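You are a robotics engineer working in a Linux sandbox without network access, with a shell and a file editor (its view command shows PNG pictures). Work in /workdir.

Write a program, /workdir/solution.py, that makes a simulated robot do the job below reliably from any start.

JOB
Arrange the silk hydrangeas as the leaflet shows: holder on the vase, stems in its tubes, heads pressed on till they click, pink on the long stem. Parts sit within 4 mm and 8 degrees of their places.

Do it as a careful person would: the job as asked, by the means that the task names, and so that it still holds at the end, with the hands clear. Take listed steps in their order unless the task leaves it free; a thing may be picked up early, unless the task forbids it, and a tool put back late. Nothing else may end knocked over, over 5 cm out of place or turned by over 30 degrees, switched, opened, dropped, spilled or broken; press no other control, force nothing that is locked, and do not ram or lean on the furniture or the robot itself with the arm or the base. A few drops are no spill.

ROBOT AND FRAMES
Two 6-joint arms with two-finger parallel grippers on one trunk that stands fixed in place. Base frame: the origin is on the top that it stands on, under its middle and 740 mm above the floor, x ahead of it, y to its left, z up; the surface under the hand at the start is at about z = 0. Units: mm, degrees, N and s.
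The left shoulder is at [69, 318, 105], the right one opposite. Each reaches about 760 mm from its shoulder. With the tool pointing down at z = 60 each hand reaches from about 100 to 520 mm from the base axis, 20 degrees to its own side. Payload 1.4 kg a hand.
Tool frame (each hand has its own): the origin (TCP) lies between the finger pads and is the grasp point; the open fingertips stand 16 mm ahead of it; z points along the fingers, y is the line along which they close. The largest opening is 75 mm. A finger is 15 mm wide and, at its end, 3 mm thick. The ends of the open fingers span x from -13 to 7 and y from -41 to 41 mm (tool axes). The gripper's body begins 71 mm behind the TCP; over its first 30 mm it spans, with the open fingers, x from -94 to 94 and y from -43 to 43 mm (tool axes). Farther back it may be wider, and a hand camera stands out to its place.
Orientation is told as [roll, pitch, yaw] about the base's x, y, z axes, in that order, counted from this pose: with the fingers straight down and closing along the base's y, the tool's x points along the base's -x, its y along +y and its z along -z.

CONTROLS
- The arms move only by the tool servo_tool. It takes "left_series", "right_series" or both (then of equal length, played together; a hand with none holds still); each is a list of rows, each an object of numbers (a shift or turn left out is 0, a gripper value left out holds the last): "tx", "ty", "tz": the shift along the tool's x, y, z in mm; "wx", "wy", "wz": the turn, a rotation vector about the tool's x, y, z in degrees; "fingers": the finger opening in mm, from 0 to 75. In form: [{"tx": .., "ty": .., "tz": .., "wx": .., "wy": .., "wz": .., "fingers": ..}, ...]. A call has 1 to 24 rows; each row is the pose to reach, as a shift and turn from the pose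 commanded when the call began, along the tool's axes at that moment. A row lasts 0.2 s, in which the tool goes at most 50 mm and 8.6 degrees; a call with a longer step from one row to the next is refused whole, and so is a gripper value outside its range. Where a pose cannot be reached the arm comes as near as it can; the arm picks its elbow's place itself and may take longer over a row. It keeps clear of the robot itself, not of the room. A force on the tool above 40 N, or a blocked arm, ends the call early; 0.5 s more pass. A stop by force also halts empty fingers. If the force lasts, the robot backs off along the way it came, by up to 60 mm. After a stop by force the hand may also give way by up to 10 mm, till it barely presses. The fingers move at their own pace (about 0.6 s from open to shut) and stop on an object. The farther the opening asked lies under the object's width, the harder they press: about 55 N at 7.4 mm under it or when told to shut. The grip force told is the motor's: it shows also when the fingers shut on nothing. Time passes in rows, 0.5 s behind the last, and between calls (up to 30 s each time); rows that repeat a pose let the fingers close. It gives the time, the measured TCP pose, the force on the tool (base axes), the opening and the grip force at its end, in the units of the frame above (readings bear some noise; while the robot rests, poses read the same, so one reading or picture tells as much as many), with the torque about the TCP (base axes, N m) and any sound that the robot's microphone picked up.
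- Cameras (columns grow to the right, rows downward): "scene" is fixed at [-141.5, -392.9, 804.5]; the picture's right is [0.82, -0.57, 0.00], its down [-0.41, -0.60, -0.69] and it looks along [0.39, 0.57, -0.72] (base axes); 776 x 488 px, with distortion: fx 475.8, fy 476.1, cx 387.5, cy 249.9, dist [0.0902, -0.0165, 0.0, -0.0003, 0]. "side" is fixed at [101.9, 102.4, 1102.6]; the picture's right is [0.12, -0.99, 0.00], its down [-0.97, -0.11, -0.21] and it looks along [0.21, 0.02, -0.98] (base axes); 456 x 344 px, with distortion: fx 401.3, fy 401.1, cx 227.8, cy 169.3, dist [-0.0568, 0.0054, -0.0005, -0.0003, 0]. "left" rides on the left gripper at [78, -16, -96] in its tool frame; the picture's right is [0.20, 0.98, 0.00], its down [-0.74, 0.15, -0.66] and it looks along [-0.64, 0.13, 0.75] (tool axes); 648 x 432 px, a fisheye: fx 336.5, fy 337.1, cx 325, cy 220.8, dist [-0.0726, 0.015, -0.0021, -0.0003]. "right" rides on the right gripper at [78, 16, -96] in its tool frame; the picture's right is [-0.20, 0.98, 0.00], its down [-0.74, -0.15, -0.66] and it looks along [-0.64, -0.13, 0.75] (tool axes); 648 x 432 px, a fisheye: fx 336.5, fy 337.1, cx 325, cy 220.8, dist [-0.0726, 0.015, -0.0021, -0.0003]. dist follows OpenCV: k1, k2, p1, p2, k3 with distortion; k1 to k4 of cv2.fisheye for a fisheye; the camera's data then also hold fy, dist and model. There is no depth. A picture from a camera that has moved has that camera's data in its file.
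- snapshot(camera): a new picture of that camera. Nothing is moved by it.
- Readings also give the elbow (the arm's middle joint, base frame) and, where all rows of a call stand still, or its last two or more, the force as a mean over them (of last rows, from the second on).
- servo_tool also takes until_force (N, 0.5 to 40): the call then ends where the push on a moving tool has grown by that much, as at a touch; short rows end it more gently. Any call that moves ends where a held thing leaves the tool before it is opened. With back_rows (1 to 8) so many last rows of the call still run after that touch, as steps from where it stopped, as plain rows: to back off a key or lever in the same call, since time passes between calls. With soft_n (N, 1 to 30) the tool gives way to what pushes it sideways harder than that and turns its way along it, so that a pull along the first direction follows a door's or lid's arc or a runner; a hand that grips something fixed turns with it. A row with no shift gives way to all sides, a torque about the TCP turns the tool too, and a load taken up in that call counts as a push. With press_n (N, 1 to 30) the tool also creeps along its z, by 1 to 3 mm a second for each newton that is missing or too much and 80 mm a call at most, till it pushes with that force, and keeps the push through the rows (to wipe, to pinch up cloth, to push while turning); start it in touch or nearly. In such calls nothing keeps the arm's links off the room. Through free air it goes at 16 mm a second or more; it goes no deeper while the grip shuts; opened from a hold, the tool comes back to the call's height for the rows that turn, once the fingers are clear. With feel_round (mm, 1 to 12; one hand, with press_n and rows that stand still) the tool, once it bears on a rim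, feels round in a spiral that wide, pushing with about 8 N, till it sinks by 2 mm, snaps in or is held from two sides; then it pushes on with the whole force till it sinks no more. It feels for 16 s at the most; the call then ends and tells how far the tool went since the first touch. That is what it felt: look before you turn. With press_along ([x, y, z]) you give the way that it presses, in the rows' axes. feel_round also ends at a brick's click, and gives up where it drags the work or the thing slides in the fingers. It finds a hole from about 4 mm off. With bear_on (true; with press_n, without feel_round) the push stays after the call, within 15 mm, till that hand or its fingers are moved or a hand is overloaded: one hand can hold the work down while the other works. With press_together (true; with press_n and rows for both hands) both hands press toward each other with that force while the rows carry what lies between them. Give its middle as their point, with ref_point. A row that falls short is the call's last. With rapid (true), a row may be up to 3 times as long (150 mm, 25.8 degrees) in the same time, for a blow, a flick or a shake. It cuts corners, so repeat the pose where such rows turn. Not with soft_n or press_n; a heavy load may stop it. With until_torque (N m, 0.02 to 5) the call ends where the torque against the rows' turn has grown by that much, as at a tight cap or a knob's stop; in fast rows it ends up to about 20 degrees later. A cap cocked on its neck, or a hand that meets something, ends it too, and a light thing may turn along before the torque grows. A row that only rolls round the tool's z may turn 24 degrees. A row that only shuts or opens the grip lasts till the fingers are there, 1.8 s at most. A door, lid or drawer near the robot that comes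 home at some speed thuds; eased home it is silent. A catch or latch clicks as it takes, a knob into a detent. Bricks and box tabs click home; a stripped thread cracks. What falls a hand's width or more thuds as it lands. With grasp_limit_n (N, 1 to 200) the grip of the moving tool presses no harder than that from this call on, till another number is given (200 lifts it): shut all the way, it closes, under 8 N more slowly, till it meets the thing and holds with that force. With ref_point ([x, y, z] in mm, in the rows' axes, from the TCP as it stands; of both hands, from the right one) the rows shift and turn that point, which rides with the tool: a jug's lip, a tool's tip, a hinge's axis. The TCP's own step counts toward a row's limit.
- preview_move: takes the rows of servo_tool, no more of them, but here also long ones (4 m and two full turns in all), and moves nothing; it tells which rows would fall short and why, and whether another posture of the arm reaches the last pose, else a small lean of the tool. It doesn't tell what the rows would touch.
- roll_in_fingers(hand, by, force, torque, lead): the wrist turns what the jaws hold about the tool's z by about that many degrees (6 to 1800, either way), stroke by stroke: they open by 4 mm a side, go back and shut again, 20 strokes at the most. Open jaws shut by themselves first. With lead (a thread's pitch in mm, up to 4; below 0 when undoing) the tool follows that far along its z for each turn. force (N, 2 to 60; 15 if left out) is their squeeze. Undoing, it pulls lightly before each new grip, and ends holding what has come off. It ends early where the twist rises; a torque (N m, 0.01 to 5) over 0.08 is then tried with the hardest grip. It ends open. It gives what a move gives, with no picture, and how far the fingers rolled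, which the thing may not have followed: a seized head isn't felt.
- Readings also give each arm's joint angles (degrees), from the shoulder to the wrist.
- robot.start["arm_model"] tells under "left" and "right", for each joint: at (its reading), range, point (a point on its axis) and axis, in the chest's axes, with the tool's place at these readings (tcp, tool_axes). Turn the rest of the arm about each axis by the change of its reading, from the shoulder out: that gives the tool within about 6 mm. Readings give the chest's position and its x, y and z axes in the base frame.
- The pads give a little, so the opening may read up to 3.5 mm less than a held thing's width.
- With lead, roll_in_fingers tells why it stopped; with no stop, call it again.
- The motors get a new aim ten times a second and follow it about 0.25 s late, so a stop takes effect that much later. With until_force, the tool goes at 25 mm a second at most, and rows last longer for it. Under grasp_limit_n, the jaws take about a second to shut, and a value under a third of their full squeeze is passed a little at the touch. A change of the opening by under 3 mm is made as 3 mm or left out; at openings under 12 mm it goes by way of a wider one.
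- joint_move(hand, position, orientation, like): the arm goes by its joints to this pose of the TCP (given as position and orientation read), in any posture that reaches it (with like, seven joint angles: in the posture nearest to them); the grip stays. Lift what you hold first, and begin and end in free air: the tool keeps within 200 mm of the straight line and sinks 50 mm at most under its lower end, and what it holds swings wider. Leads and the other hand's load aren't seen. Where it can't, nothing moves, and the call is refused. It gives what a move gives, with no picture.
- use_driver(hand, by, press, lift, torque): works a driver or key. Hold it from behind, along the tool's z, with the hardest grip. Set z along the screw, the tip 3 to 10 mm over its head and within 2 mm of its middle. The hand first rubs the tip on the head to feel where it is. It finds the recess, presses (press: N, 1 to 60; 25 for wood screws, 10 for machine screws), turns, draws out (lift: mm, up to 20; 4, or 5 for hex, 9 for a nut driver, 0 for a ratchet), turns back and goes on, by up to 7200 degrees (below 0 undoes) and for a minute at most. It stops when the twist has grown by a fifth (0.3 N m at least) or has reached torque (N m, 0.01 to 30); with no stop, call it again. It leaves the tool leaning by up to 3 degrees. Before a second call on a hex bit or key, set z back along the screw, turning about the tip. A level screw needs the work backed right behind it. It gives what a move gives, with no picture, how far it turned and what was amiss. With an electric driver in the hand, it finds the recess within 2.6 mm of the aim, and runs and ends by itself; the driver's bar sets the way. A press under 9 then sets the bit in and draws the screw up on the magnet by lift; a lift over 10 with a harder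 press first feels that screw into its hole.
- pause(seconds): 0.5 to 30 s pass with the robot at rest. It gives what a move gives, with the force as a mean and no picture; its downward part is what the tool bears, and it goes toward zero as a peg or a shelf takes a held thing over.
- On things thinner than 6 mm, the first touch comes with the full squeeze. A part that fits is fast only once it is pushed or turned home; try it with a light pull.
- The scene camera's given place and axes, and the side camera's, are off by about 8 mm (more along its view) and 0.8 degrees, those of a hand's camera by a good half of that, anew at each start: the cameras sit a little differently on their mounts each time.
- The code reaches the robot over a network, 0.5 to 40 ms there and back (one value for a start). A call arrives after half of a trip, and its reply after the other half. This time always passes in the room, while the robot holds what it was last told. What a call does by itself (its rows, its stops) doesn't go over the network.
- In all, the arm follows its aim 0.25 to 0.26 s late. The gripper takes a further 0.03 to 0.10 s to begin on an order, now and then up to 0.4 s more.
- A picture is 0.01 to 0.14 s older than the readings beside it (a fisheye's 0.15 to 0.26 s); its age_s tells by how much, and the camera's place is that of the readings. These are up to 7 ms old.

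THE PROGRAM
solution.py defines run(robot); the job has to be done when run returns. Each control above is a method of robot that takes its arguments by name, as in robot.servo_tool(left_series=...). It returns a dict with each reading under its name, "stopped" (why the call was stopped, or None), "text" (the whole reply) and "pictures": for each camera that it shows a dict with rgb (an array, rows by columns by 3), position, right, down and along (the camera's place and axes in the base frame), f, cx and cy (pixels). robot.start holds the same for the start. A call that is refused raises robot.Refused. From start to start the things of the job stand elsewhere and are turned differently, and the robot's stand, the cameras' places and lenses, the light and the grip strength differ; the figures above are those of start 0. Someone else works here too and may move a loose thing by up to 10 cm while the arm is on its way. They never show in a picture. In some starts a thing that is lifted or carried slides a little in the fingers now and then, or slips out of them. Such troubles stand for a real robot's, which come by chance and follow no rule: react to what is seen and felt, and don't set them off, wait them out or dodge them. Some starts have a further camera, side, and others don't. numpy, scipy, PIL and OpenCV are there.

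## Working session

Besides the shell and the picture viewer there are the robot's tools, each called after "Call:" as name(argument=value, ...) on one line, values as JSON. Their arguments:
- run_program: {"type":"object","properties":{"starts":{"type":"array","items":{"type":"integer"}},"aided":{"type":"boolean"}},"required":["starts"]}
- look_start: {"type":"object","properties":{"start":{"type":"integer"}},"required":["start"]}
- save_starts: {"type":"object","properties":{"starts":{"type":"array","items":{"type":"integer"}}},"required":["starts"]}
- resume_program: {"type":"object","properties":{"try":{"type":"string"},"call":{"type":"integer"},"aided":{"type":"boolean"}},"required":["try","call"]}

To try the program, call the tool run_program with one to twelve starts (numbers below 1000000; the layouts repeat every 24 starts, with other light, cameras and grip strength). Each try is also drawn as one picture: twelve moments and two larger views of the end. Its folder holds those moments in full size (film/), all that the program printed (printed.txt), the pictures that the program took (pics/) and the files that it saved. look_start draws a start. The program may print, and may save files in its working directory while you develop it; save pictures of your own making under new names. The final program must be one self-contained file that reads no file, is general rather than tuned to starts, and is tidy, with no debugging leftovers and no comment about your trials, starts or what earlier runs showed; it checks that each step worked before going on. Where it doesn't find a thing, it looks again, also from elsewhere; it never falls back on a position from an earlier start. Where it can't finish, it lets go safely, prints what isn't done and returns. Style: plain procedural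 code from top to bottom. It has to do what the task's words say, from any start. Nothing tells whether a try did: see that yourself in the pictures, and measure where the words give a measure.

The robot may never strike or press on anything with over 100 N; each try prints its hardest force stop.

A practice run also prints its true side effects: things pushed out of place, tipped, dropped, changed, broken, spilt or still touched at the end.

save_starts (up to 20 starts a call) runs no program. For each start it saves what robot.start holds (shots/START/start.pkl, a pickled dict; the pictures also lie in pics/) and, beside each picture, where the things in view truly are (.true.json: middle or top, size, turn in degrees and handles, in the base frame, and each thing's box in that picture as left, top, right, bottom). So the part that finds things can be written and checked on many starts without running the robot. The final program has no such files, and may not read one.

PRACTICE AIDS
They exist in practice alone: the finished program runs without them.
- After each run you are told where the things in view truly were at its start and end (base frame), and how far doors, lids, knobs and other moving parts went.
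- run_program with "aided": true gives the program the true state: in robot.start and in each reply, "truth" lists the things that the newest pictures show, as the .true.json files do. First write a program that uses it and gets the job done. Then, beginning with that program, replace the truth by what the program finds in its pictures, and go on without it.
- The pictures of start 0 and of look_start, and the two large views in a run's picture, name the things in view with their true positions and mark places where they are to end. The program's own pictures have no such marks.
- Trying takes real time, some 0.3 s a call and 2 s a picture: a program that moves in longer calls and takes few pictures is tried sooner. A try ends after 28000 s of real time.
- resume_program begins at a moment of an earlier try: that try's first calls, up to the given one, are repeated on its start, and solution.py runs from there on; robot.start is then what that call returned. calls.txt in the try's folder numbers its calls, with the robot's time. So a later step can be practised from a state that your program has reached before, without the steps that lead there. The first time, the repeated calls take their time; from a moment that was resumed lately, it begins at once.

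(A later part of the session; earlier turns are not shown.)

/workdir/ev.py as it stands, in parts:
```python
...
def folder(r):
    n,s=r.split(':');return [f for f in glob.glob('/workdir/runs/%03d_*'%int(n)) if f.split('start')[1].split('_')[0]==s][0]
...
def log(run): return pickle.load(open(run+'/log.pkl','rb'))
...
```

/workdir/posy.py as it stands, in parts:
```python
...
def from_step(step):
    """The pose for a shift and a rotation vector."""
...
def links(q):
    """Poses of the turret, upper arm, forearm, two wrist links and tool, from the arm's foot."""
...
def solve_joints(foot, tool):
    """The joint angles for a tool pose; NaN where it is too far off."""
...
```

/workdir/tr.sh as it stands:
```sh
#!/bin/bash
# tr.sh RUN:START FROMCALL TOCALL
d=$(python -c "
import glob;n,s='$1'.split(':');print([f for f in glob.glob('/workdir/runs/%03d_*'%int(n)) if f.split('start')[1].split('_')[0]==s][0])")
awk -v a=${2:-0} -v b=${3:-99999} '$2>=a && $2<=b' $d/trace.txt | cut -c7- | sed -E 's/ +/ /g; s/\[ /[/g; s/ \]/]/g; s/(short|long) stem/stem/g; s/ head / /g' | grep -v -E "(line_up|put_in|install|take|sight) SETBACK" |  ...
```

Call:
run_program(starts=[1,3,4,5,10,17,18,20], aided=true)

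```text
start 1: the program ran to its end; ended at 1928 s after 1751 calls; force stops 0; side effects: none; picture: runs/025_start1/film.png
truly, at the start (base frame, mm): posy vase middle [403.0, -61.0, 40.0], turned 131.0 degrees; stem holder middle [253.0, -298.0, 35.0], turned -168.0 degrees; long flower stem middle [552.0, 337.0, 31.0], turned 45.0 degrees; short flower stem middle [280.0, 257.0, 27.0], turned -171.0 degrees; short flower stem middle [169.0, 211.0, 19.0], turned 110.0 degrees; hydrangea head middle [282.0, -396.0, 56.0], turned -100.0 degrees; hydrangea head middle [423.0, -294.0, 56.0], turned -100.0 degrees; hydrangea head middle [401.0, -417.0, 56.0], turned -100.0 degrees; parts board middle [345.0, 265.0, 17.0], turned -90.0 degrees; parts board middle [353.0, -343.0, 15.0], turned -100.0 degrees; leaflet middle [626.0, -28.0, 133.0], turned -92.0 degrees
truly, at the end (base frame, mm): posy vase middle [403.0, -61.0, 40.0], turned 131.0 degrees; stem holder middle [403.0, -62.0, 97.0], turned -92.0 degrees; long flower stem middle [458.0, -63.0, 151.0], turned 1.0 degrees; short flower stem middle [378.0, -103.0, 133.0], turned -118.0 degrees; short flower stem middle [382.0, -18.0, 133.0], turned 115.0 degrees; hydrangea head middle [471.0, -63.0, 244.0], turned -78.0 degrees; hydrangea head middle [375.0, -109.0, 210.0], turned -19.0 degrees; hydrangea head middle [378.0, -12.0, 210.0], turned -2.0 degrees; parts board middle [353.0, -343.0, 15.0], turned -100.0 degrees; parts board middle [345.0, 265.0, 17.0], turned -90.0 degrees
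Trying again: the short stem lies badly in the fingers.
Trying again: the pink head lies badly in the fingers.
The posy is finished.
calls 1751 pics 203 real 3209 robot 2895 cpu 194 mem 420

start 3: the program ran to its end; ended at 2636 s after 2440 calls; force stops 0; side effects: none; picture: runs/025_start3/film.png
truly, at the start (base frame, mm): posy vase middle [303.0, 194.0, 40.0], turned 111.0 degrees; stem holder middle [205.0, -175.0, 31.0], turned -127.0 degrees; long flower stem middle [278.0, 510.0, 38.0], turned -152.0 degrees; short flower stem middle [177.0, 307.0, 19.0], turned -110.0 degrees; short flower stem middle [213.0, 552.0, 20.0], turned 79.0 degrees; hydrangea head middle [296.0, -242.0, 56.0], turned -86.0 degrees; hydrangea head middle [406.0, -109.0, 56.0], turned -86.0 degrees; hydrangea head middle [416.0, -233.0, 56.0], turned -86.0 degrees; parts board middle [351.0, -173.0, 15.0], turned -86.0 degrees; parts board middle [319.0, 425.0, 17.0], turned -86.0 degrees; leaflet middle [582.0, 192.0, 133.0], turned -88.0 degrees
truly, at the end (base frame, mm): posy vase middle [303.0, 194.0, 40.0], turned 111.0 degrees; stem holder middle [303.0, 195.0, 97.0], turned -84.0 degrees; long flower stem middle [357.0, 202.0, 151.0], turned 10.0 degrees; short flower stem middle [276.0, 235.0, 133.0], turned 123.0 degrees; short flower stem middle [282.0, 151.0, 133.0], turned -116.0 degrees; hydrangea head middle [370.0, 204.0, 244.0], turned -82.0 degrees; hydrangea head middle [280.0, 144.0, 210.0], turned -32.0 degrees; hydrangea head middle [271.0, 240.0, 210.0], turned -23.0 degrees; parts board middle [319.0, 425.0, 17.0], turned -86.0 degrees; parts board middle [351.0, -173.0, 15.0], turned -86.0 degrees
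truly, parts that move: hall door lever turns from 0 (shut) to 40 (open) degrees: -0 at the start, -0 to -0 on the way, -0 at the end
Trying again: the long stem lies badly in the fingers.
Trying again: the white head does not go in.
Trying again: the white head lies badly in the fingers.
Trying again: the left arm was stopped: out of reach.
Trying again: the white head has clicked but is not seen to sit right.
Trying again: the white head has clicked but is not seen to sit right.
The posy is finished.
calls 2440 pics 273 real 4449 robot 4098 cpu 228 mem 415

start 4: the program ran to its end; ended at 1773 s after 1590 calls; force stops 0; side effects: none; picture: runs/025_start4/film.png
truly, at the start (base frame, mm): posy vase middle [346.0, -70.0, 40.0], turned 59.0 degrees; stem holder middle [197.0, -418.0, 31.0], turned -152.0 degrees; long flower stem middle [405.0, 257.0, 38.0], turned -104.0 degrees; short flower stem middle [158.0, 343.0, 19.0], turned -141.0 degrees; short flower stem middle [272.0, 172.0, 27.0], turned 131.0 degrees; hydrangea head middle [283.0, -378.0, 56.0], turned -87.0 degrees; hydrangea head middle [396.0, -247.0, 56.0], turned -87.0 degrees; hydrangea head middle [403.0, -372.0, 56.0], turned -87.0 degrees; parts board middle [339.0, -310.0, 15.0], turned -87.0 degrees; parts board middle [326.0, 234.0, 17.0], turned -62.0 degrees; leaflet middle [623.0, -37.0, 133.0], turned -92.0 degrees
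truly, at the end (base frame, mm): posy vase middle [346.0, -70.0, 40.0], turned 59.0 degrees; stem holder middle [346.0, -69.0, 97.0], turned 32.0 degrees; long flower stem middle [401.0, -66.0, 151.0], turned 7.0 degrees; short flower stem middle [323.0, -27.0, 133.0], turned 118.0 degrees; short flower stem middle [324.0, -112.0, 133.0], turned -113.0 degrees; hydrangea head middle [414.0, -65.0, 244.0], turned -100.0 degrees; hydrangea head middle [321.0, -119.0, 210.0], turned -71.0 degrees; hydrangea head middle [317.0, -22.0, 210.0], turned -101.0 degrees; parts board middle [339.0, -310.0, 15.0], turned -87.0 degrees; parts board middle [326.0, 234.0, 17.0], turned -62.0 degrees
Trying again: the long stem does not go in.
Trying again: the pink head has clicked but is not seen to sit right.
The posy is finished.
calls 1590 pics 182 real 3049 robot 2783 cpu 161 mem 411

start 5: the program ran to its end; ended at 1833 s after 1659 calls; force stops 0; side effects: none; picture: runs/025_start5/film.png
truly, at the start (base frame, mm): posy vase middle [372.0, -55.0, 40.0], turned -162.0 degrees; stem holder middle [205.0, -181.0, 32.0], turned -44.0 degrees; long flower stem middle [545.0, 321.0, 31.0], turned 8.0 degrees; short flower stem middle [160.0, 348.0, 19.0], turned 153.0 degrees; short flower stem middle [221.0, 183.0, 20.0], turned -142.0 degrees; hydrangea head middle [272.0, -329.0, 56.0], turned -94.0 degrees; hydrangea head middle [402.0, -214.0, 56.0], turned -94.0 degrees; hydrangea head middle [392.0, -339.0, 56.0], turned -94.0 degrees; parts board middle [364.0, 250.0, 17.0], turned -94.0 degrees; parts board middle [337.0, -269.0, 15.0], turned -94.0 degrees; leaflet middle [621.0, 2.0, 133.0], turned -88.0 degrees
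truly, at the end (base frame, mm): posy vase middle [372.0, -55.0, 40.0], turned -162.0 degrees; stem holder middle [372.0, -54.0, 97.0], turned 31.0 degrees; long flower stem middle [426.0, -55.0, 151.0], turned -1.0 degrees; short flower stem middle [349.0, -12.0, 133.0], turned 117.0 degrees; short flower stem middle [348.0, -96.0, 133.0], turned -118.0 degrees; hydrangea head middle [440.0, -54.0, 244.0], turned -73.0 degrees; hydrangea head middle [346.0, -103.0, 210.0], turned -89.0 degrees; hydrangea head middle [344.0, -7.0, 210.0], turned -14.0 degrees; parts board middle [337.0, -269.0, 15.0], turned -95.0 degrees; parts board middle [364.0, 250.0, 17.0], turned -94.0 degrees
Trying again: the holder is not where it should be.
The posy is finished.
calls 1659 pics 199 real 3144 robot 2848 cpu 179 mem 416

start 10: the program ran to its end; ended at 2059 s after 1841 calls; force stops 0; side effects: none; picture: runs/025_start10/film.png
truly, at the start (base frame, mm): posy vase middle [383.0, 196.0, 40.0], turned -70.0 degrees; stem holder middle [246.0, -65.0, 35.0], turned -45.0 degrees; long flower stem middle [575.0, 481.0, 31.0], turned -40.0 degrees; short flower stem middle [262.0, 475.0, 27.0], turned -67.0 degrees; short flower stem middle [257.0, 318.0, 19.0], turned -5.0 degrees; hydrangea head middle [306.0, -235.0, 56.0], turned -89.0 degrees; hydrangea head middle [423.0, -108.0, 56.0], turned -89.0 degrees; hydrangea head middle [426.0, -233.0, 56.0], turned -89.0 degrees; parts board middle [365.0, -169.0, 15.0], turned -89.0 degrees; parts board middle [319.0, 499.0, 17.0], turned -88.0 degrees; leaflet middle [629.0, 178.0, 133.0], turned -92.0 degrees
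truly, at the end (base frame, mm): posy vase middle [383.0, 196.0, 40.0], turned -70.0 degrees; stem holder middle [382.0, 196.0, 97.0], turned 28.0 degrees; long flower stem middle [437.0, 191.0, 151.0], turned -6.0 degrees; short flower stem middle [357.0, 155.0, 133.0], turned -117.0 degrees; short flower stem middle [360.0, 239.0, 134.0], turned 119.0 degrees; hydrangea head middle [451.0, 192.0, 244.0], turned -48.0 degrees; hydrangea head middle [354.0, 148.0, 210.0], turned -80.0 degrees; hydrangea head middle [357.0, 245.0, 210.0], turned -77.0 degrees; parts board middle [319.0, 499.0, 17.0], turned -88.0 degrees; parts board middle [364.0, -169.0, 15.0], turned -89.0 degrees
truly, parts that move: hall door lever turns from 0 (shut) to 40 (open) degrees: -0 at the start, -0 to -0 on the way, -0 at the end
Trying again: the left arm cannot go that way.
Trying again: the left arm cannot go that way.
Trying again: the left arm has no free way.
The posy is finished.
calls 1841 pics 217 real 3342 robot 3023 cpu 196 mem 414

start 17: the program ran to its end; ended at 2188 s after 2034 calls; force stops 0; side effects: none; picture: runs/025_start17/film.png
truly, at the start (base frame, mm): posy vase middle [367.0, 179.0, 40.0], turned 24.0 degrees; stem holder middle [230.0, -91.0, 35.0], turned -71.0 degrees; long flower stem middle [430.0, 485.0, 38.0], turned -73.0 degrees; short flower stem middle [151.0, 538.0, 19.0], turned -157.0 degrees; short flower stem middle [159.0, 331.0, 19.0], turned 159.0 degrees; hydrangea head middle [269.0, -171.0, 56.0], turned -83.0 degrees; hydrangea head middle [374.0, -33.0, 56.0], turned -83.0 degrees; hydrangea head middle [388.0, -157.0, 56.0], turned -83.0 degrees; parts board middle [356.0, 465.0, 17.0], turned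 -87.0 degrees; parts board middle [321.0, -99.0, 15.0], turned -83.0 degrees; leaflet middle [629.0, 175.0, 133.0], turned -90.0 degrees
truly, at the end (base frame, mm): posy vase middle [367.0, 179.0, 40.0], turned 24.0 degrees; stem holder middle [367.0, 179.0, 97.0], turned 29.0 degrees; long flower stem middle [421.0, 176.0, 151.0], turned -4.0 degrees; short flower stem middle [340.0, 139.0, 133.0], turned -125.0 degrees; short flower stem middle [345.0, 222.0, 133.0], turned 118.0 degrees; hydrangea head middle [435.0, 177.0, 244.0], turned -82.0 degrees; hydrangea head middle [340.0, 228.0, 210.0], turned -120.0 degrees; hydrangea head middle [338.0, 132.0, 210.0], turned -42.0 degrees; parts board middle [356.0, 465.0, 17.0], turned -87.0 degrees
truly, parts that move: hall door lever turns from 0 (shut) to 40 (open) degrees: -0 at the start, -0 to -0 on the way, -0 at the end
Trying again: the pink head lies badly in the fingers.
The posy is finished.
calls 2034 pics 223 real 3531 robot 3205 cpu 205 mem 417

start 18: the program ran to its end; ended at 362 s after 230 calls; force stops 0; side effects: none; picture: runs/025_start18/film.png
truly, at the start (base frame, mm): posy vase middle [327.0, -50.0, 40.0], turned -171.0 degrees; stem holder middle [149.0, -411.0, 32.0], turned -97.0 degrees; long flower stem middle [519.0, 162.0, 31.0], turned -43.0 degrees; short flower stem middle [282.0, 221.0, 29.0], turned -100.0 degrees; short flower stem middle [123.0, 150.0, 19.0], turned 109.0 degrees; hydrangea head middle [234.0, -406.0, 56.0], turned -85.0 degrees; hydrangea head middle [344.0, -272.0, 56.0], turned -85.0 degrees; hydrangea head middle [353.0, -397.0, 56.0], turned -85.0 degrees; parts board middle [295.0, 215.0, 17.0], turned -90.0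 degrees; parts board middle [288.0, -337.0, 15.0], turned -85.0 degrees; leaflet middle [547.0, -76.0, 133.0], turned -93.0 degrees
truly, at the end (base frame, mm): posy vase middle [327.0, -50.0, 40.0], turned -171.0 degrees; stem holder middle [149.0, -411.0, 32.0], turned -97.0 degrees; long flower stem middle [519.0, 162.0, 31.0], turned -43.0 degrees; short flower stem middle [282.0, 221.0, 29.0], turned -100.0 degrees; short flower stem middle [123.0, 150.0, 19.0], turned 109.0 degrees; hydrangea head middle [234.0, -406.0, 56.0], turned -85.0 degrees; hydrangea head middle [344.0, -272.0, 56.0], turned -85.0 degrees; hydrangea head middle [353.0, -397.0, 56.0], turned -85.0 degrees; parts board middle [288.0, -337.0, 15.0], turned -85.0 degrees; parts board middle [295.0, 215.0, 17.0], turned -90.0 degrees
Giving up: the left arm cannot go that way.
Not in place: holder, pink head, white head, white head, short stem, short stem, short stem.
calls 230 pics 58 real 723 robot 549 cpu 63 mem 413

start 20: the program ran to its end; ended at 1704 s after 1489 calls; force stops 0; side effects: none; picture: runs/025_start20/film.png
truly, at the start (base frame, mm): posy vase middle [371.0, 172.0, 40.0], turned 30.0 degrees; stem holder middle [194.0, -136.0, 27.0], turned 174.0 degrees; long flower stem middle [399.0, 483.0, 38.0], turned 95.0 degrees; short flower stem middle [190.0, 557.0, 19.0], turned 103.0 degrees; short flower stem middle [290.0, 299.0, 20.0], turned -89.0 degrees; hydrangea head middle [287.0, -203.0, 56.0], turned -91.0 degrees; hydrangea head middle [408.0, -80.0, 56.0], turned -91.0 degrees; hydrangea head middle [407.0, -205.0, 56.0], turned -91.0 degrees; parts board middle [369.0, 461.0, 17.0], turned -88.0 degrees; parts board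 middle [348.0, -139.0, 15.0], turned -91.0 degrees; leaflet middle [629.0, 202.0, 133.0], turned -90.0 degrees
truly, at the end (base frame, mm): posy vase middle [371.0, 172.0, 40.0], turned 30.0 degrees; stem holder middle [371.0, 171.0, 97.0], turned -86.0 degrees; long flower stem middle [425.0, 176.0, 151.0], turned 8.0 degrees; short flower stem middle [344.0, 211.0, 133.0], turned 127.0 degrees; short flower stem middle [347.0, 130.0, 133.0], turned -121.0 degrees; hydrangea head middle [439.0, 177.0, 244.0], turned -9.0 degrees; hydrangea head middle [340.0, 217.0, 210.0], turned -134.0 degrees; hydrangea head middle [345.0, 122.0, 210.0], turned -6.0 degrees; parts board middle [369.0, 461.0, 17.0], turned -88.0 degrees; parts board middle [347.0, -139.0, 15.0], turned -91.0 degrees
truly, parts that move: hall door lever turns from 0 (shut) to 40 (open) degrees: -0 at the start, -0 to -0 on the way, -0 at the end
Trying again: the holder is not where it should be.
Trying again: the pink head lies badly in the fingers.
Trying again: the pink head lies badly in the fingers.
The posy is finished.
calls 1489 pics 183 real 2730 robot 2468 cpu 150 mem 419
```

```bash
cd /workdir; ./tr.sh 25:18 150 240 260; python - <<'E'
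import ev,numpy as np
for spec in ('25:18','25:10','25:3'):
    L=ev.log(ev.folder(spec))
    for i,(n,k,r,s) in enumerate(L):
        if n=='preview_move' and 'fall short' in r['text']: print(spec,i+1,list(k),len(list(k.values())[0]),r['text'][:500])
        if n=='servo_tool' and 'out of reach' in r['text']: print(spec,i+1,list(k),len(list(k.values())[0]),r['text'][:200],'|',L[i-1][2]['text'][:300])
E
```

```text
 151 search <stem 7> [..] None -> 0.07 [310.5 222.3 4.6] az 179 tilt 51.9 
 159 search <stem 7> [..] None -> 0.06 [518. 180.6 -2.9] az -65 tilt 39.8 
 166 search <stem 7> [..] None -> 0.06 [517.7 179.8 -4.5] az -63 tilt 39.5 
 174 search <stem 7> [..] None -> 0.04 [349.6 -316.2 8.4] az 139 tilt 56.5 
 183 search <stem 7> [..] None -> 0.03 [284.5 -259.2 65.8] az -41 tilt 123.5 
 191 search <stem 7> [..] None -> 0.19 [491.8 168.8 -5.2] az -45 tilt 45.6 
 197 search <stem 7> [..] None -> 0.38 [489.1 174.2 -2.1] az -45 tilt 46.8 (2s)
 203 confirm <stem 7> [v200l v203l] -> True (fit 0.63 cov 0.94) => [489. 175.3 -1.] az -46 tilt 49.8 moved [-1.4 0.5 0.2 0.3 3. 2.] 
 203 locate <stem 5>
 209 confirm <stem 5> [v206l v209l] -> True (fit 0.71 cov 0.97) => [254.4 222.9 11.1] az -12 tilt 89.3 moved [2.2 1.3 -3.3 -1. -1.1 1.3] 
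 212 locate <stem 6>
 216 locate SETBACK the left arm cannot go that way
 216 take_stock SETBACK the left arm cannot go that way
 216 clear_hands
25:18 216 ['left_series'] 15 left hand would fall short: row 7 (row 7: joint 4 at its end (1 is at the shoulder); short by 7.0 mm and 2.0 degrees; another posture of the arm reaches the last pose)
25:10 437 ['left_series'] 24 left hand would fall short: row 18, 19, 20 (row 18: joint 4 at its end (1 is at the shoulder); short by 12.0 mm and 2.0 degrees; another posture of the arm reaches the last pose)
25:10 1542 ['left_series'] 24 left hand would fall short: row 7 (row 7: joint 4 at its end (1 is at the shoulder); short by 8.0 mm and 1.0 degrees; another posture of the arm reaches the last pose)
25:3 2239 ['left_series'] 24 t: 2396.7
left_position: [144.6, 172.6, 215.4]
left_orientation: [-63.1, -45.6, 23.2]
left_force: [2.5, 0.1, -1.5]
left_ft_torque: [-0.08, 0.1, -0.06]
left_gripper_width: 0.0
left_grasp_force: 34.7
le | every row is in reach
```

```bash
cd /workdir; python - <<'E'
import ev,numpy as np,posy as P
np.set_printoptions(precision=1,suppress=True,linewidth=200)
for spec,c in (('25:18',216),('25:10',437),('25:10',1542),('25:3',2239)):
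    L=ev.log(ev.folder(spec));n,k,r,s=L[c-1]
    rows=list(k.values())[0];st=np.array([[x[a] for a in('tx','ty','tz','wx','wy','wz')] for x in rows])
    T=P.links(s[0])[-1]@P.from_step(st);q=P.solve_joints(np.eye(4),T)
    print(spec,c,s[0]);print(q[::2])
    if spec=='25:3': print(r['text'][-900:])
E
```

```text
25:18 216 [-41.   14.1 113.1  74.7  11.3 -71.2]
[[-42.2  12.  113.1  76.2   9.6 -69.4]
 [-45.5   5.8 113.1  80.5   4.6 -64.5]
 [-49.4  -1.4 113.   85.5  -1.2 -58.8]
 [-52.   -6.3 113.   88.9  -5.1 -54.9]
 [-59.1  -5.  116.5  83.4  -9.5 -57.6]
 [-66.3  -3.7 120.   77.9 -13.9 -60.3]
 [-66.3  -3.7 120.   77.9 -13.9 -60.3]
 [-66.3  -3.7 120.   77.9 -13.9 -60.3]]
25:10 437 [ 10.   35.   80.2  61.5  56.3 -84.3]
[[ 12.2  34.3  81.4  62.6  56.4 -83.8]
 [ 16.9  32.9  84.   65.   56.6 -82.8]
 [ 22.5  31.2  87.2  67.9  56.8 -81.6]
 [ 29.4  29.2  91.   71.4  57.  -80.2]
 [ 37.1  26.9  95.3  75.3  57.3 -78.6]
 [ 45.   24.5  99.7  79.3  57.6 -76.9]
 [ 52.3  22.3 103.8  83.1  57.8 -75.3]
 [ 58.6  20.5 107.3  86.3  58.1 -74. ]
 [ 63.7  18.9 110.2  88.9  58.2 -72.9]
 [ 68.2  17.6 112.6  91.1  58.4 -72. ]
 [ 73.4  17.9 117.4  88.3  57.2 -74.5]
 [ 80.9  18.2 124.1  84.3  55.5 -78. ]]
25:10 1542 [ 12.3  -6.4 130.4  62.2  72.4 -95. ]
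[[  10.4   -7.7  129.    65.3   71.2  -95.9]
 [   4.8  -11.6  124.7   73.9   67.6  -98.5]
 [  -1.7  -16.1  119.8   84.1   63.3 -101.5]
 [  -6.1  -19.1  116.5   91.    60.5 -103.6]
 [  -8.3  -17.9  115.    86.8   59.2 -100.7]
 [ -10.6  -16.7  113.5   82.4   57.9  -97.7]
 [ -13.2  -15.3  111.8   77.4   56.4  -94.4]
 [ -16.2  -13.7  109.8   71.8   54.7  -90.6]
 [ -19.4  -11.9  107.6   65.5   52.8  -86.3]
 [ -23.1   -9.9  105.2   58.5   50.8  -81.5]
 [ -26.9   -7.8  102.6   51.1   48.5  -76.5]
 [ -30.9   -5.6  100.    43.5   46.2  -71.3]]
25:3 2239 [ 16.6 -77.4 147.8  58.4  51.4 -45.7]
[[  15.7  -77.6  146.8   58.4   51.2  -43.2]
 [  13.7  -78.   144.7   58.5   50.6  -37.9]
 [  11.4  -78.5  142.3   58.6   50.   -31.7]
 [   8.7  -79.1  139.5   58.7   49.3  -24.5]
 [-174.4  -48.3  139.   154.   -48.4  163.8]
 [-177.7  -44.   136.   157.   -47.5  172.9]
 [ 178.9  -39.6  132.9  160.   -46.5 -178. ]
 [ 175.6  -35.5  129.9  162.8  -45.6 -169.2]
 [ 172.7  -31.8  127.3  165.4  -44.8 -161.4]
 [ 170.2  -28.7  125.1  167.6  -44.1 -154.7]
 [ 168.1  -26.   123.2  169.4  -43.6 -149.1]
 [ 166.2  -23.7  121.5  171.1  -43.  -144. ]]
t: 2396.7
left_position: [144.6, 172.6, 215.4]
left_orientation: [-63.1, -45.6, 23.2]
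left_force: [2.5, 0.1, -1.5]
left_ft_torque: [-0.08, 0.1, -0.06]
left_gripper_width: 0.0
left_grasp_force: 34.7
left_joint angles: [2.3, -79.8, 0.0, 138.4, 56.5, 48.2, 23.8]
left_elbow: [-179.8, 310.1, 152.2]
left hand out of reach, approached as far as the arm can: row 9 (row 9: the arm can't take that pose from this posture; short by 4.0 mm and 3.0 degrees)
right_position: [279.5, 127.7, 227.2]
right_orientation: [7.1, -47.3, 48.1]
right_force: [-0.9, -2.2, 0.4]
right_ft_torque: [-0.11, -0.04, 0.04]
right_gripper_width: 54.9
right_grasp_force: 25.7
right_joint angles: [63.3, 14.9, 0.0, 74.8, 42.7, 94.1, 10.3]
right_elbow: [98.9, -222.0, 360.0]
left joints allow a turn about the tool's z of: [0.0, 0.0]
chest position: [0.1, 0.0, 105.1]
chest axes: [[1.0, 0.0, 0.0], [0.0, 1.0, 0.0], [0.0, 0.0, 1.0]]
```

```bash
cd /workdir; for s in 1 3 17 20; do echo == $s; ./tr.sh 25:$s 0 9999 200 | grep -B7 -E "choose .* None \[0.\] 0.50 $" | grep -v -E "^ *[0-9]+ (hold|sight)" | cut -c1-200; done | head -80
```

```text
== 1
 537 line_up <stem 5> .
 542 find_way right [66.8 31.9 87.9 56.1 62.3 0.3] NO WAY (2s)
 542 find_way right [65. 6.6 140. 2.5 58.8 -87.2] NO WAY (2s)
 547 confirm <stem 5> [v542r v546r v547l] 4 -> True (fit 0.69 cov 0.96) => [379.1 -78.9 150.1] az -123 tilt 17.7 moved [2.5 -3.6 2.6 0.1 0. 8.2] 
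 547 confirm <holder 1> [v542r v546r v547l] 4 -> True (fit 0.62 cov 0.89) => [394.2 -56. 79.2] az -24 tilt 0.9 moved [-0.9 -0.1 -0.9 -0.3 0.2 0.3] 
 547 measure [<stem 5> <holder 1>] [v542r v546r v547l] 1.50 [379.6 -78.4 150.3] az -123 tilt 17.7 moved [-0.7 0.2 -0.1 0.1 0. -0.] fit 0.65 ; [394. -56.9 79.2] az 4 tilt 1.1 moved [0.8 0.3 -0. 0. -0.5
 547 choose <stem 5> None [0.] 0.50 
--
1240 measure [<pink 2> <stem 7>] [v1234l v1239l v1240r] 1.50 [460.9 -59.1 244.7] az 12 tilt 18.0 moved [0.2 0.2 -0.1 0.2 -1. -0.] fit 0.77 ; [406.7 -56.5 94.5] az 0 tilt 21.0 moved [-0.2 0.2 -0.5 -0. 
1240 choose <pink 2> None [0.] 0.50 -> plan(right cost 2.3 grip [30.8 -19.8 23. 1.8 -125. -42.2]) 
1256 creep right 10 0.80 -> [-0.2 0.7 -1.8 -0.8 0.5 -3.3] F [5.3 1.2 4.3] 
1263 confirm <pink 2> [v1257l v1262l v1263r] 1.50 -> True (fit 0.78 cov 0.94) => [455.6 -55.7 223.2] az 0 tilt 21.7 moved [-0.3 -0.1 0.3 1.1 0.1 -0.6] 
1263 confirm <stem 7> [v1257l v1262l v1263r] 1.50 -> True (fit 0.89 cov 0.98) => [406.6 -56.7 94.9] az 1 tilt 21.0 moved [-0.2 -0.2 0.3 -0. 0. 0.] 
1263 measure [<pink 2> <stem 7>] [v1257l v1262l v1263r] 1.50 [455.7 -55.6 223.1] az -1 tilt 21.2 moved [0.1 0. 0. 0.4 -0.6 -0.] fit 0.77 ; [406.5 -56.7 94.9] az 1 tilt 21.0 moved [-0.1 0. -0. 0. 0. -0
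1263 choose <pink 2> None [0.] 0.50 
== 3
 354 choose <stem 5> None 2.00 -> plan(left cost 2.6 grip [-57. -0.3 38.2 -111.7 72. -65.5]) 
 354 put_in <stem 5> plan(left cost 2.6 grip [-57. -0.3 38.2 -111.7 72. -65.5])
 360 line_up <stem 5> .
 370 confirm <stem 5> [v365r v369r v370l] 4 -> True (fit 0.83 cov 0.98) => [339.6 197.6 143.9] az -4 tilt 16.4 moved [-0.3 -2.3 -0.4 -0.8 0.1 3.8] 
 370 confirm <holder 1> [v365r v369r v370l] 4 -> True (fit 0.69 cov 0.93) => [306.1 195.7 79.8] az 13 tilt 0.7 moved [-1.9 0.1 0.2 -0.4 -0. -0.2] 
 370 measure [<stem 5> <holder 1>] [v365r v369r v370l] 1.50 [339.5 197.5 143.9] az -4 tilt 16.4 moved [-0. -0.1 0. -0. 0. -0.] fit 0.82 ; [306.3 195.6 80.1] az 15 tilt 0.8 moved [0.2 -0.1 0.2 -0. 0.1 
 370 choose <stem 5> None [0.] 0.50 
--
2033 choose <white 3> None 2.00 -> plan(left cost 1.0 grip [28.1 1.8 28.6 -83. -103.7 43.8]) 
2033 put_in <white 3> plan(left cost 1.0 grip [28.1 1.8 28.6 -83. -103.7 43.8])
2039 line_up <white 3> .
2048 confirm <white 3> [v2044r v2047r v2048l] 4 -> True (fit 0.77 cov 0.95) => [278. 238.4 211.9] az 129 tilt 20.0 moved [-0.1 -0.1 1.3 -1.2 -1.5 -38.] 
2048 confirm <stem 6> [v2044r v2047r v2048l] 4 -> True (fit 0.83 cov 0.97) => [298.5 205.5 94.3] az 123 tilt 19.6 moved [0.2 0.4 0.1 0.2 -0. -1.3] 
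2048 measure [<white 3> <stem 6>] [v2044r v2047r v2048l] 1.50 [278.3 238.1 210.9] az 130 tilt 20.1 moved [-0. -0.1 -1. -0.1 -0.1 0.] fit 0.84 ; [298.5 205.5 94.3] az 123 tilt 19.6 moved [0. 0. 0. 0. -
2048 choose <white 3> None [0.] 0.50 
== 17
1551 choose <pink 2> None 2.00 -> plan(left cost 1.1 grip [34.1 17.5 18.4 -15.2 -118.9 41.9]) 
1551 put_in <pink 2> plan(left cost 1.1 grip [34.1 17.5 18.4 -15.2 -118.9 41.9])
1555 line_up <pink 2> .
1564 confirm <pink 2> [v1560r v1563r v1564l] 4 -> True (fit 0.81 cov 0.96) => [436.5 185.1 242.1] az 0 tilt 19.3 moved [0.1 0.2 0.4 0.6 -1.5 24.9] 
1564 confirm <stem 5> [v1560r v1563r v1564l] 4 -> True (fit 0.85 cov 0.97) => [380.6 182.3 95.4] az 0 tilt 21.0 moved [0.5 -0.2 1.3 1. -0.1 -2.7] 
1564 measure [<pink 2> <stem 5>] [v1560r v1563r v1564l] 1.50 [436.6 185.1 242.1] az -0 tilt 18.9 moved [0.1 -0. -0. -0.1 -0.4 0.] fit 0.82 ; [380.6 182.4 95.2] az 0 tilt 21.0 moved [0. 0.1 -0.1 0.1 -0
1564 choose <pink 2> None [0.] 0.50 
== 20
1004 choose <pink 2> None 2.00 -> plan(left cost 1.3 grip [30.9 18.1 21.6 -94.9 -104.3 78.]) 
1004 put_in <pink 2> plan(left cost 1.3 grip [30.9 18.1 21.6 -94.9 -104.3 78.])
1008 line_up <pink 2> .
1017 confirm <pink 2> [v1013r v1016r v1017l] 4 -> True (fit 0.77 cov 0.97) => [438.9 166.7 230.2] az -2 tilt 22.2 moved [0.4 -0.1 -0.3 -0.2 0.2 28.4] 
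1017 confirm <stem 5> [v1013r v1016r v1017l] 4 -> True (fit 0.85 cov 0.98) => [379.9 169.1 93.1] az -1 tilt 21.7 moved [0.9 -0.5 -2.1 -0.1 0.2 0.1] 
1017 measure [<pink 2> <stem 5>] [v1013r v1016r v1017l] 1.50 [439.1 166.7 230.1] az -3 tilt 22.1 moved [-0. -0.2 -0.1 -0.2 -0.2 -0.] fit 0.75 ; [379.8 169.1 93.2] az -1 tilt 21.7 moved [-0.1 0. 0.1 0.
1017 choose <pink 2> None [0.] 0.50 
--
1030 choose <pink 2> None 2.00 -> plan(left cost 1.3 grip [30.8 18.7 21.8 -126.4 -83.9 88.1]) 
1030 put_in <pink 2> plan(left cost 1.3 grip [30.8 18.7 21.8 -126.4 -83.9 88.1])
1036 line_up <pink 2> .
1045 confirm <pink 2> [v1041r v1044r v1045l] 4 -> True (fit 0.84 cov 0.96) => [437.3 166.6 230.3] az -1 tilt 20.0 moved [-0.4 -0.2 0.2 -2.6 0.9 14.3] 
1045 confirm <stem 5> [v1041r v1044r v1045l] 4 -> True (fit 0.85 cov 0.98) => [379.7 168.4 93.8] az -1 tilt 21.6 moved [-0.3 -0.7 0.5 0.1 0. 0.2] 
1045 measure [<pink 2> <stem 5>] [v1041r v1044r v1045l] 1.50 [437.3 166.5 230.3] az 0 tilt 19.4 moved [-0. 0.1 -0. -0.3 0.6 0.] fit 0.82 ; [379.5 168.3 94.1] az -1 tilt 21.7 moved [-0.3 -0.2 0.2 -0.1 
1045 choose <pink 2> None [0.] 0.50 
```

```bash
cd /workdir; f(){ grep -n "$2" runs/025_start$1/trace.txt | head -${3:-1} | awk '{print $3}'; }; for p in "4:does not go in" "3:does not go in" "5:holder is not where" "20:holder is not where"; do s=${p%%:*}; c=$(grep "${p#*:}" runs/025_start$s/trace.txt | head -1 | awk '{print $2}'); echo == $s $c; ./tr.sh 25:$s $((c-45)) $((c+1)) 210 | grep -v -E "^ *[0-9]+ (hold|sight)" | tail -9; done
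```

```text
== 4 446
 432 creep left 3 0.90 -> [-0.6 -1.4 14. -1.2 1.3 1.3] F [-1.6 7. -3.7] 
 446 creep left 6 2 -> [-0.4 -0.6 -0.1 0.6 -1.7 -2.8] F [-2. 3.3 -3.8] 
== 3 2023
1984 creep left 10 0.80 -> [-0.7 -0.2 0.1 0.9 -0.9 1.7] F [-0.1 1.8 1.9] 
1991 confirm <white 3> [v1985r v1990r v1991l] 1.50 -> True (fit 0.84 cov 0.89) => [279.6 233.8 191.1] az 119 tilt 16.9 moved [0. 0.2 -0.2 2.1 -0.1 0.] 
1991 confirm <stem 6> [v1985r v1990r v1991l] 1.50 -> True (fit 0.86 cov 0.97) => [299. 205.4 94.3] az 123 tilt 19.7 moved [-0.1 -0. -0.3 -0. -0.1 1.5] 
1991 measure [<white 3> <stem 6>] [v1985r v1990r v1991l] 1.50 [279.8 233.7 191.1] az 116 tilt 16.7 moved [0. -0.2 -0. 0.7 0.3 0.] fit 0.82 ; [299. 205.5 94.2] az 123 tilt 19.7 moved [0. -0. -0. 0. -0. 0.] fit 0
1991 choose <white 3> None [0.] 0.50 -> plan(left cost 1.2 grip [28.1 1.8 28.6 -83. -103.7 43.8]) 
2001 creep left 10 0.80 -> [-0.4 0.4 -0.2 0.8 0.5 1.8] F [-0.9 0.5 -0.7] 
2001 line_up -> . (4s)
2011 creep left 3 0.90 -> [1.1 -0.1 5.5 2.4 0.1 1.7] F [0.4 1.5 0.6] 
2023 creep left 6 2 -> [1.7 0.2 -1.3 -0.6 -0.7 2.3] F [-0.5 -0.3 -5.1] 
== 5 931
 920 confirm <holder 1> [v917r v920l] 4 -> True (fit 0.74 cov 0.78) => [364.9 -43.2 79.9] az 26 tilt 0.9 moved [-0.1 -0.2 -0.6 -0. -0.4 -0.2] 
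 920 measure [<stem 7> <holder 1>] [v917r v920l] 1.50 [358.2 -33.1 94.2] az 119 tilt 19.9 moved [0. -0.1 0.7 0. 0.2 -0.] fit 0.72 ; [364.7 -43.7 79.6] az 27 tilt 1.1 moved [0.6 0.1 -0.2 -0.1 -0.2 -0.1] fit 0.73
 923 misfit <stem 7> -> [0.9 0.4 3. 2.3] 
 923 checkpoint 5
 923 install <stem 5> <holder 1> .
 925 misfit <stem 5> -> [1.3 0.8 3.2 3.5] 
 931 confirm <stem 5> [v928r v931l] 4 -> True (fit 0.91 cov 0.97) => [376.1 -41.9 93.5] az 1 tilt 21.2 moved [-0.8 1.2 -1.2 -0. 0.1 -0.9] 
 931 confirm <holder 1> [v928r v931l] 4 -> False (fit 0.68 cov 0.00) => [364.7 -43.7 79.6] az 27 tilt 1.1 moved [0. -0. 0. -0. -0. -0.] 
 931 confirm <holder 1> [v928r v931l] 12 -> False (fit 0.68 cov 0.00) => [364.7 -43.7 79.6] az 27 tilt 1.1 moved [0. -0. 0. -0. -0. -0.] 
== 20 883
 870 confirm <holder 1> [v867l v870r] 4 -> True (fit 0.72 cov 0.89) => [365.8 168.1 80.] az -7 tilt 1.3 moved [-0.9 -0.7 0.1 -0.1 0.6 -0.7] 
 870 measure [<stem 7> <holder 1>] [v867l v870r] 1.50 [360.2 179.2 95.2] az 121 tilt 19.7 moved [-0.1 -0.2 -0.2 0.1 -0. 0.] fit 0.83 ; [365.8 168.1 80.] az -7 tilt 1.3 moved [-0. -0. -0. -0. 0. 0.] fit 0.73 
 873 misfit <stem 7> -> [1.1 1. 3.6 0.6] 
 873 checkpoint 5
 873 install <stem 5> <holder 1> .
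 875 misfit <stem 5> -> [1.9 1.3 3. 2.6] 
 883 confirm <stem 5> [v879r v883l] 4 -> True (fit 0.93 cov 0.97) => [379.1 169. 94.5] az -1 tilt 21.5 moved [1.1 -0.1 -0.4 0.4 0.2 -0.9] 
 883 confirm <holder 1> [v879r v883l] 4 -> False (fit 0.58 cov 0.60) => [365.8 168.1 80.] az -7 tilt 1.3 moved [-0. -0. 0. 0. -0. -0.] 
 883 confirm <holder 1> [v879r v883l] 12 -> False (fit 0.58 cov 0.60) => [365.8 168.1 80.] az -7 tilt 1.3 moved [-0. -0. 0. 0. -0. -0.] 
```

```bash
cd /workdir; ./tr.sh 25:4 370 470 230 | grep -v -E "^ *[0-9]+ (hold|sight)"; python ev.py 45 e4 25:5@931 25:20@883 25:4@$(grep " measure " runs/025_start4/trace.txt | awk '$2<432{c=$2}END{print c}') 25:3@1991
```

```text
 383 creep left 10 0.80 -> [-0.5 0.1 0.7 -0.3 0.1 -0.8] F [1.6 -4.1 -0.8] 
 390 confirm <stem 5> [v384r v389r v390l] 1.50 -> True (fit 0.78 cov 0.93) => [375. -71.2 128.] az 3 tilt 18.8 moved [-0.6 -0.2 -1.2 0.1 0.3 0.9] 
 390 confirm <holder 1> [v384r v389r v390l] 1.50 -> True (fit 0.71 cov 0.94) => [351.5 -71.5 80.9] az -1 tilt 1.6 moved [0.1 -0. 1. -0.2 0. 0.] 
 390 measure [<stem 5> <holder 1>] [v384r v389r v390l] 1.50 [375.8 -70.9 128.5] az 2 tilt 18.6 moved [0.6 0.3 0.7 0.1 -0.2 0.] fit 0.70 ; [351.4 -71.3 81.] az -5 tilt 1.7 moved [-0.1 -0.2 0.1 -0.1 0.1 -0.3] fit 0.68 
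 390 choose <stem 5> None [0.] 0.50 -> plan(left cost 1.3 grip [58.9 1. 27.2 7.9 -108.6 -4.6]) 
 392 creep left 10 0.80 -> [-0.2 0.1 0.6 -0.6 -0. 0.4] F [1. -0.4 -0.5] 
 392 line_up -> . (3s)
 432 creep left 3 0.90 -> [-0.6 -1.4 14. -1.2 1.3 1.3] F [-1.6 7. -3.7] 
 446 creep left 6 2 -> [-0.4 -0.6 -0.1 0.6 -1.7 -2.8] F [-2. 3.3 -3.8] 
 448 locate_vase
 458 confirm <holder 1> [v453r v458r] 8 -> True (fit 0.75 cov 0.93) => [351.5 -71.2 80.1] az 2 tilt 1.5 moved [-0.1 0.1 -0.8 0.3 -0.1 -0.2] 
 458 choose <stem 5> None 2.00 -> plan(left cost 1.2 grip [58.9 1. 27.2 7.9 -108.6 -4.6]) 
 458 put_in <stem 5> plan(left cost 1.2 grip [58.9 1. 27.2 7.9 -108.6 -4.6])
 464 line_up <stem 5> .
```

View /workdir/tmp/a.png

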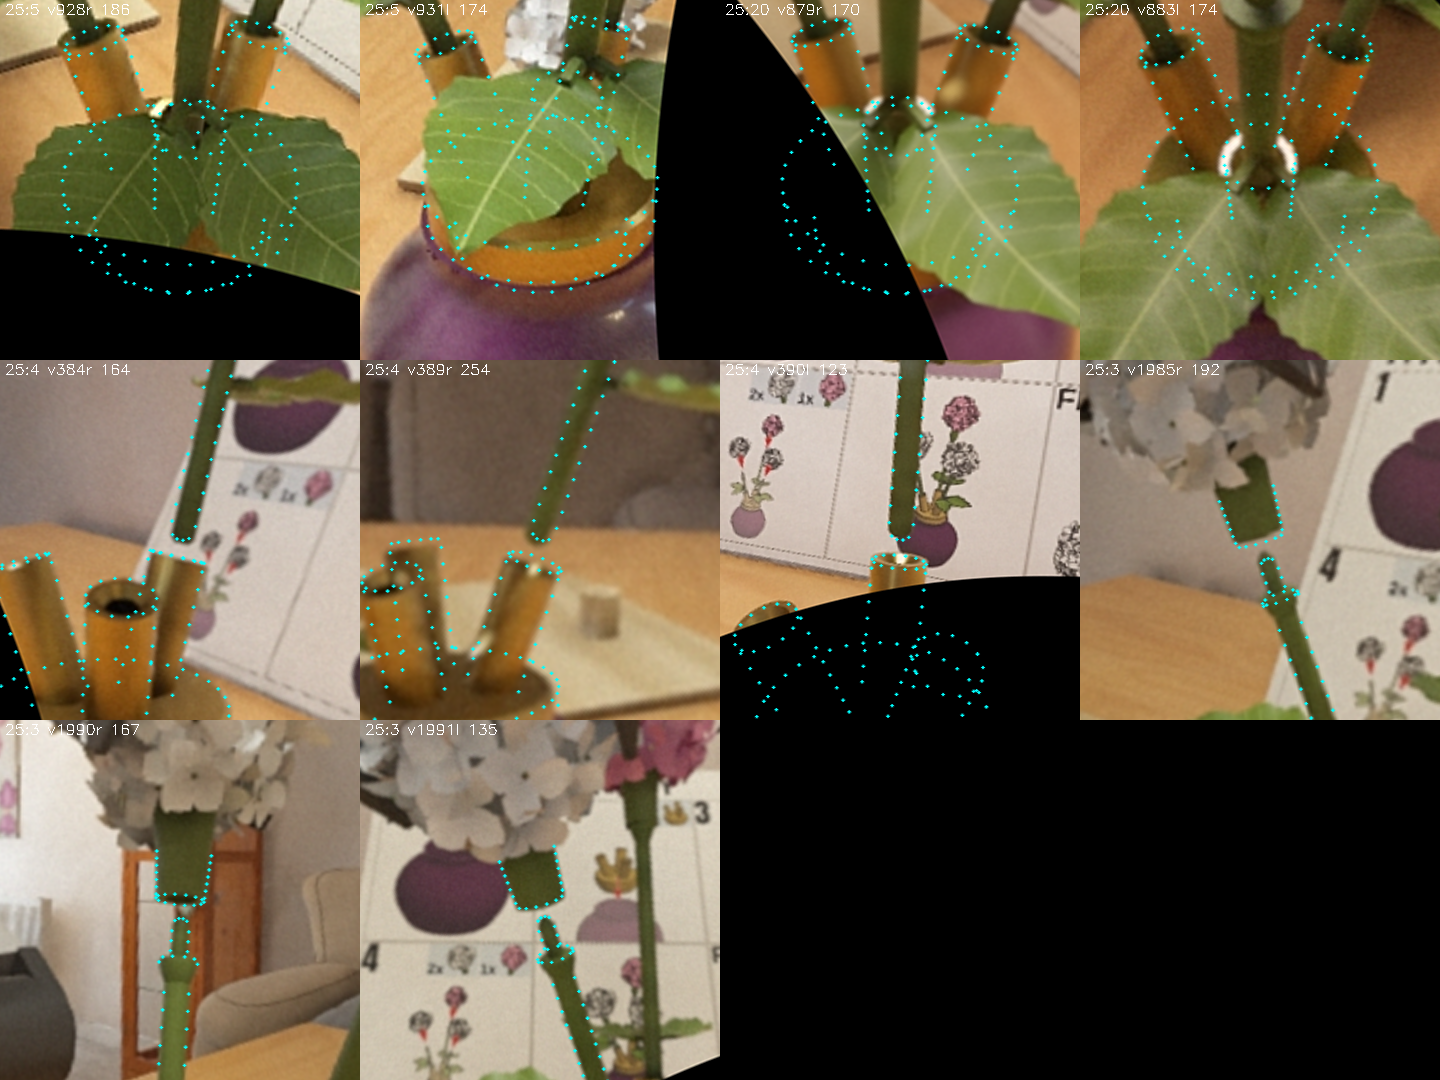

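```bash
cd /workdir; for s in 3 4; do echo == $s; grep -n -E "heard: snap|misfit <(white|pink)" runs/025_start$s/trace.txt | sed -E 's/ +/ /g' | cut -c1-100; done; ./tr.sh 25:10 0 9999 200 | grep -B6 -A3 "no free way" | head -30
```

```text
== 3
488: 1809 1706 misfit <pink head 2> -> [434.7 218.2 20.8 0. ] 
530: 1955 1841 misfit <pink head 2> -> [0.3 3.4 2.3 0. ] 
539: 1979 1859 !! None | heard: snap
545: 1992 1874 misfit <pink head 2> -> [1.5 0.9 0.3 0. ] 
551: 2006 1883 misfit <pink head 2> -> [0.6 1.6 2.5 0. ] 
554: 2010 1885 misfit <white head 3> -> [405.9 305.4 19.6 0. ] 
624: 2274 2138 misfit <white head 3> -> [0.5 6.1 1.8 0. ] 
631: 2287 2150 !! None | heard: snap
637: 2299 2163 misfit <white head 3> -> [1.2 0.2 0.6 0. ] 
643: 2310 2170 misfit <white head 3> -> [0.1 2. 0.9 0. ] 
646: 2314 2172 misfit <white head 4> -> [322.8 80. 20.3 0. ] 
700: 2508 2347 misfit <white head 4> -> [0.5 0.7 3.7 0. ] 
707: 2522 2359 !! None | heard: snap
713: 2532 2372 misfit <white head 4> -> [1.8 3. 1.3 0. ] 
719: 2554 2381 misfit <white head 4> -> [1.4 5.8 6.5 0. ] 
724: 2577 2396 misfit <white head 4> -> [0.6 7.2 7.1 0. ] 
729: 2584 2402 misfit <white head 4> -> [0.4 4.7 2.8 0. ] 
734: 2604 2418 misfit <white head 4> -> [2.5 2.5 0.3 0. ] 
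739: 2612 2424 misfit <white head 4> -> [2.3 1.1 2.6 0. ] 
== 4
287: 1207 1077 misfit <pink head 2> -> [311.1 226.1 21.6 0. ] 
323: 1341 1212 misfit <pink head 2> -> [0.3 3.9 3.3 0. ] 
331: 1360 1226 !! None | heard: snap
337: 1371 1239 misfit <pink head 2> -> [4. 1.1 0.3 0. ] 
343: 1383 1246 misfit <pink head 2> -> [9.2 4.5 7.2 0. ] 
348: 1411 1264 misfit <pink head 2> -> [3.6 8.1 1.4 0. ] 
353: 1421 1270 misfit <pink head 2> -> [0.2 0. 1.3 0. ] 
356: 1424 1272 misfit <white head 3> -> [191.3 118.8 19.8 0. ] 
392: 1533 1379 misfit <white head 3> -> [0.5 4.1 2. 0. ] 
399: 1546 1391 !! None | heard: snap
405: 1559 1406 misfit <white head 3> -> [0.9 0.9 0.2 0. ] 
411: 1573 1414 misfit <white head 3> -> [0.4 0. 1.3 0. ] 
414: 1576 1416 misfit <white head 4> -> [277.9 259.9 19.5 0. ] 
450: 1715 1544 misfit <white head 4> -> [0.3 2.9 3. 0. ] 
457: 1728 1556 !! None | heard: snap
463: 1740 1571 misfit <white head 4> -> [0.3 1. 0.9 0. ] 
469: 1753 1578 misfit <white head 4> -> [0.6 1.2 4.8 0. ] 
```

```bash
cd /workdir; python ev.py 55 e4 25:4@1246,1270 25:3@2381,2402,2424 ;./tr.sh 25:4 1239 1270 230 | grep -E "confirm|measure"; grep -n "no free way" runs/025_start10/trace.txt | head -3
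```

```text
1246 confirm <pink 2> [v1243r v1246r] 4 -> True (fit 0.58 cov 0.95) => [405.4 -73.4 210.1] az 11 tilt 27.2 moved [-5.1 -3.4 -3. 0.3 6.4 30.6] 
1246 confirm <stem 5> [v1243r v1246r] 4 -> True (fit 0.60 cov 0.89) => [363.6 -65.6 87.9] az -1 tilt 20.9 moved [-0.9 7.3 -6.2 2. -0.8 2.2] 
1246 measure [<pink 2> <stem 5>] [v1243r v1246r] 1.50 [405.3 -73.5 210.1] az 11 tilt 27.1 moved [-0.2 0. -0. -0.3 0. 0.] fit 0.55 ; [363.5 -66.4 88.] az 0 tilt 21.3 moved [-0.3 -0.8 0. -0.5 0.5 -0.] fit 0.57 
1258 confirm <holder 1> [v1253r v1258l] 8 -> True (fit 0.76 cov 0.91) => [351.8 -71.9 81.7] az 12 tilt 1.3 moved [0.3 0.5 0.6 -0.2 -0.7 -0.7] 
1264 confirm <pink 2> [v1261l v1264r] -> True (fit 0.63 cov 0.95) => [410.2 -69.5 212.1] az -3 tilt 20.4 moved [5.1 -0.6 4.3 -3.1 -8.1 23.8] 
1270 confirm <pink 2> [v1267r v1270l] 4 -> True (fit 0.72 cov 0.97) => [408.1 -70.6 210.7] az -2 tilt 22.6 moved [-1.5 1.2 -2. 2.2 0.2 25.2] 
1270 confirm <stem 5> [v1267r v1270l] 4 -> True (fit 0.74 cov 0.95) => [362.6 -71.6 94.4] az 1 tilt 21.5 moved [-3.8 -4.7 5.7 -0.2 0.2 -3.9] 
1270 measure [<pink 2> <stem 5>] [v1267r v1270l] 1.50 [408.1 -70.7 210.5] az -1 tilt 22.6 moved [-0.1 -0.1 -0.2 0.1 0.5 -0.] fit 0.73 ; [362.6 -71.5 94.6] az 1 tilt 21.5 moved [-0. 0.1 0.2 0. 0. -0.] fit 0.81 
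487: 1741 1569     take SETBACK the left arm has no free way
```

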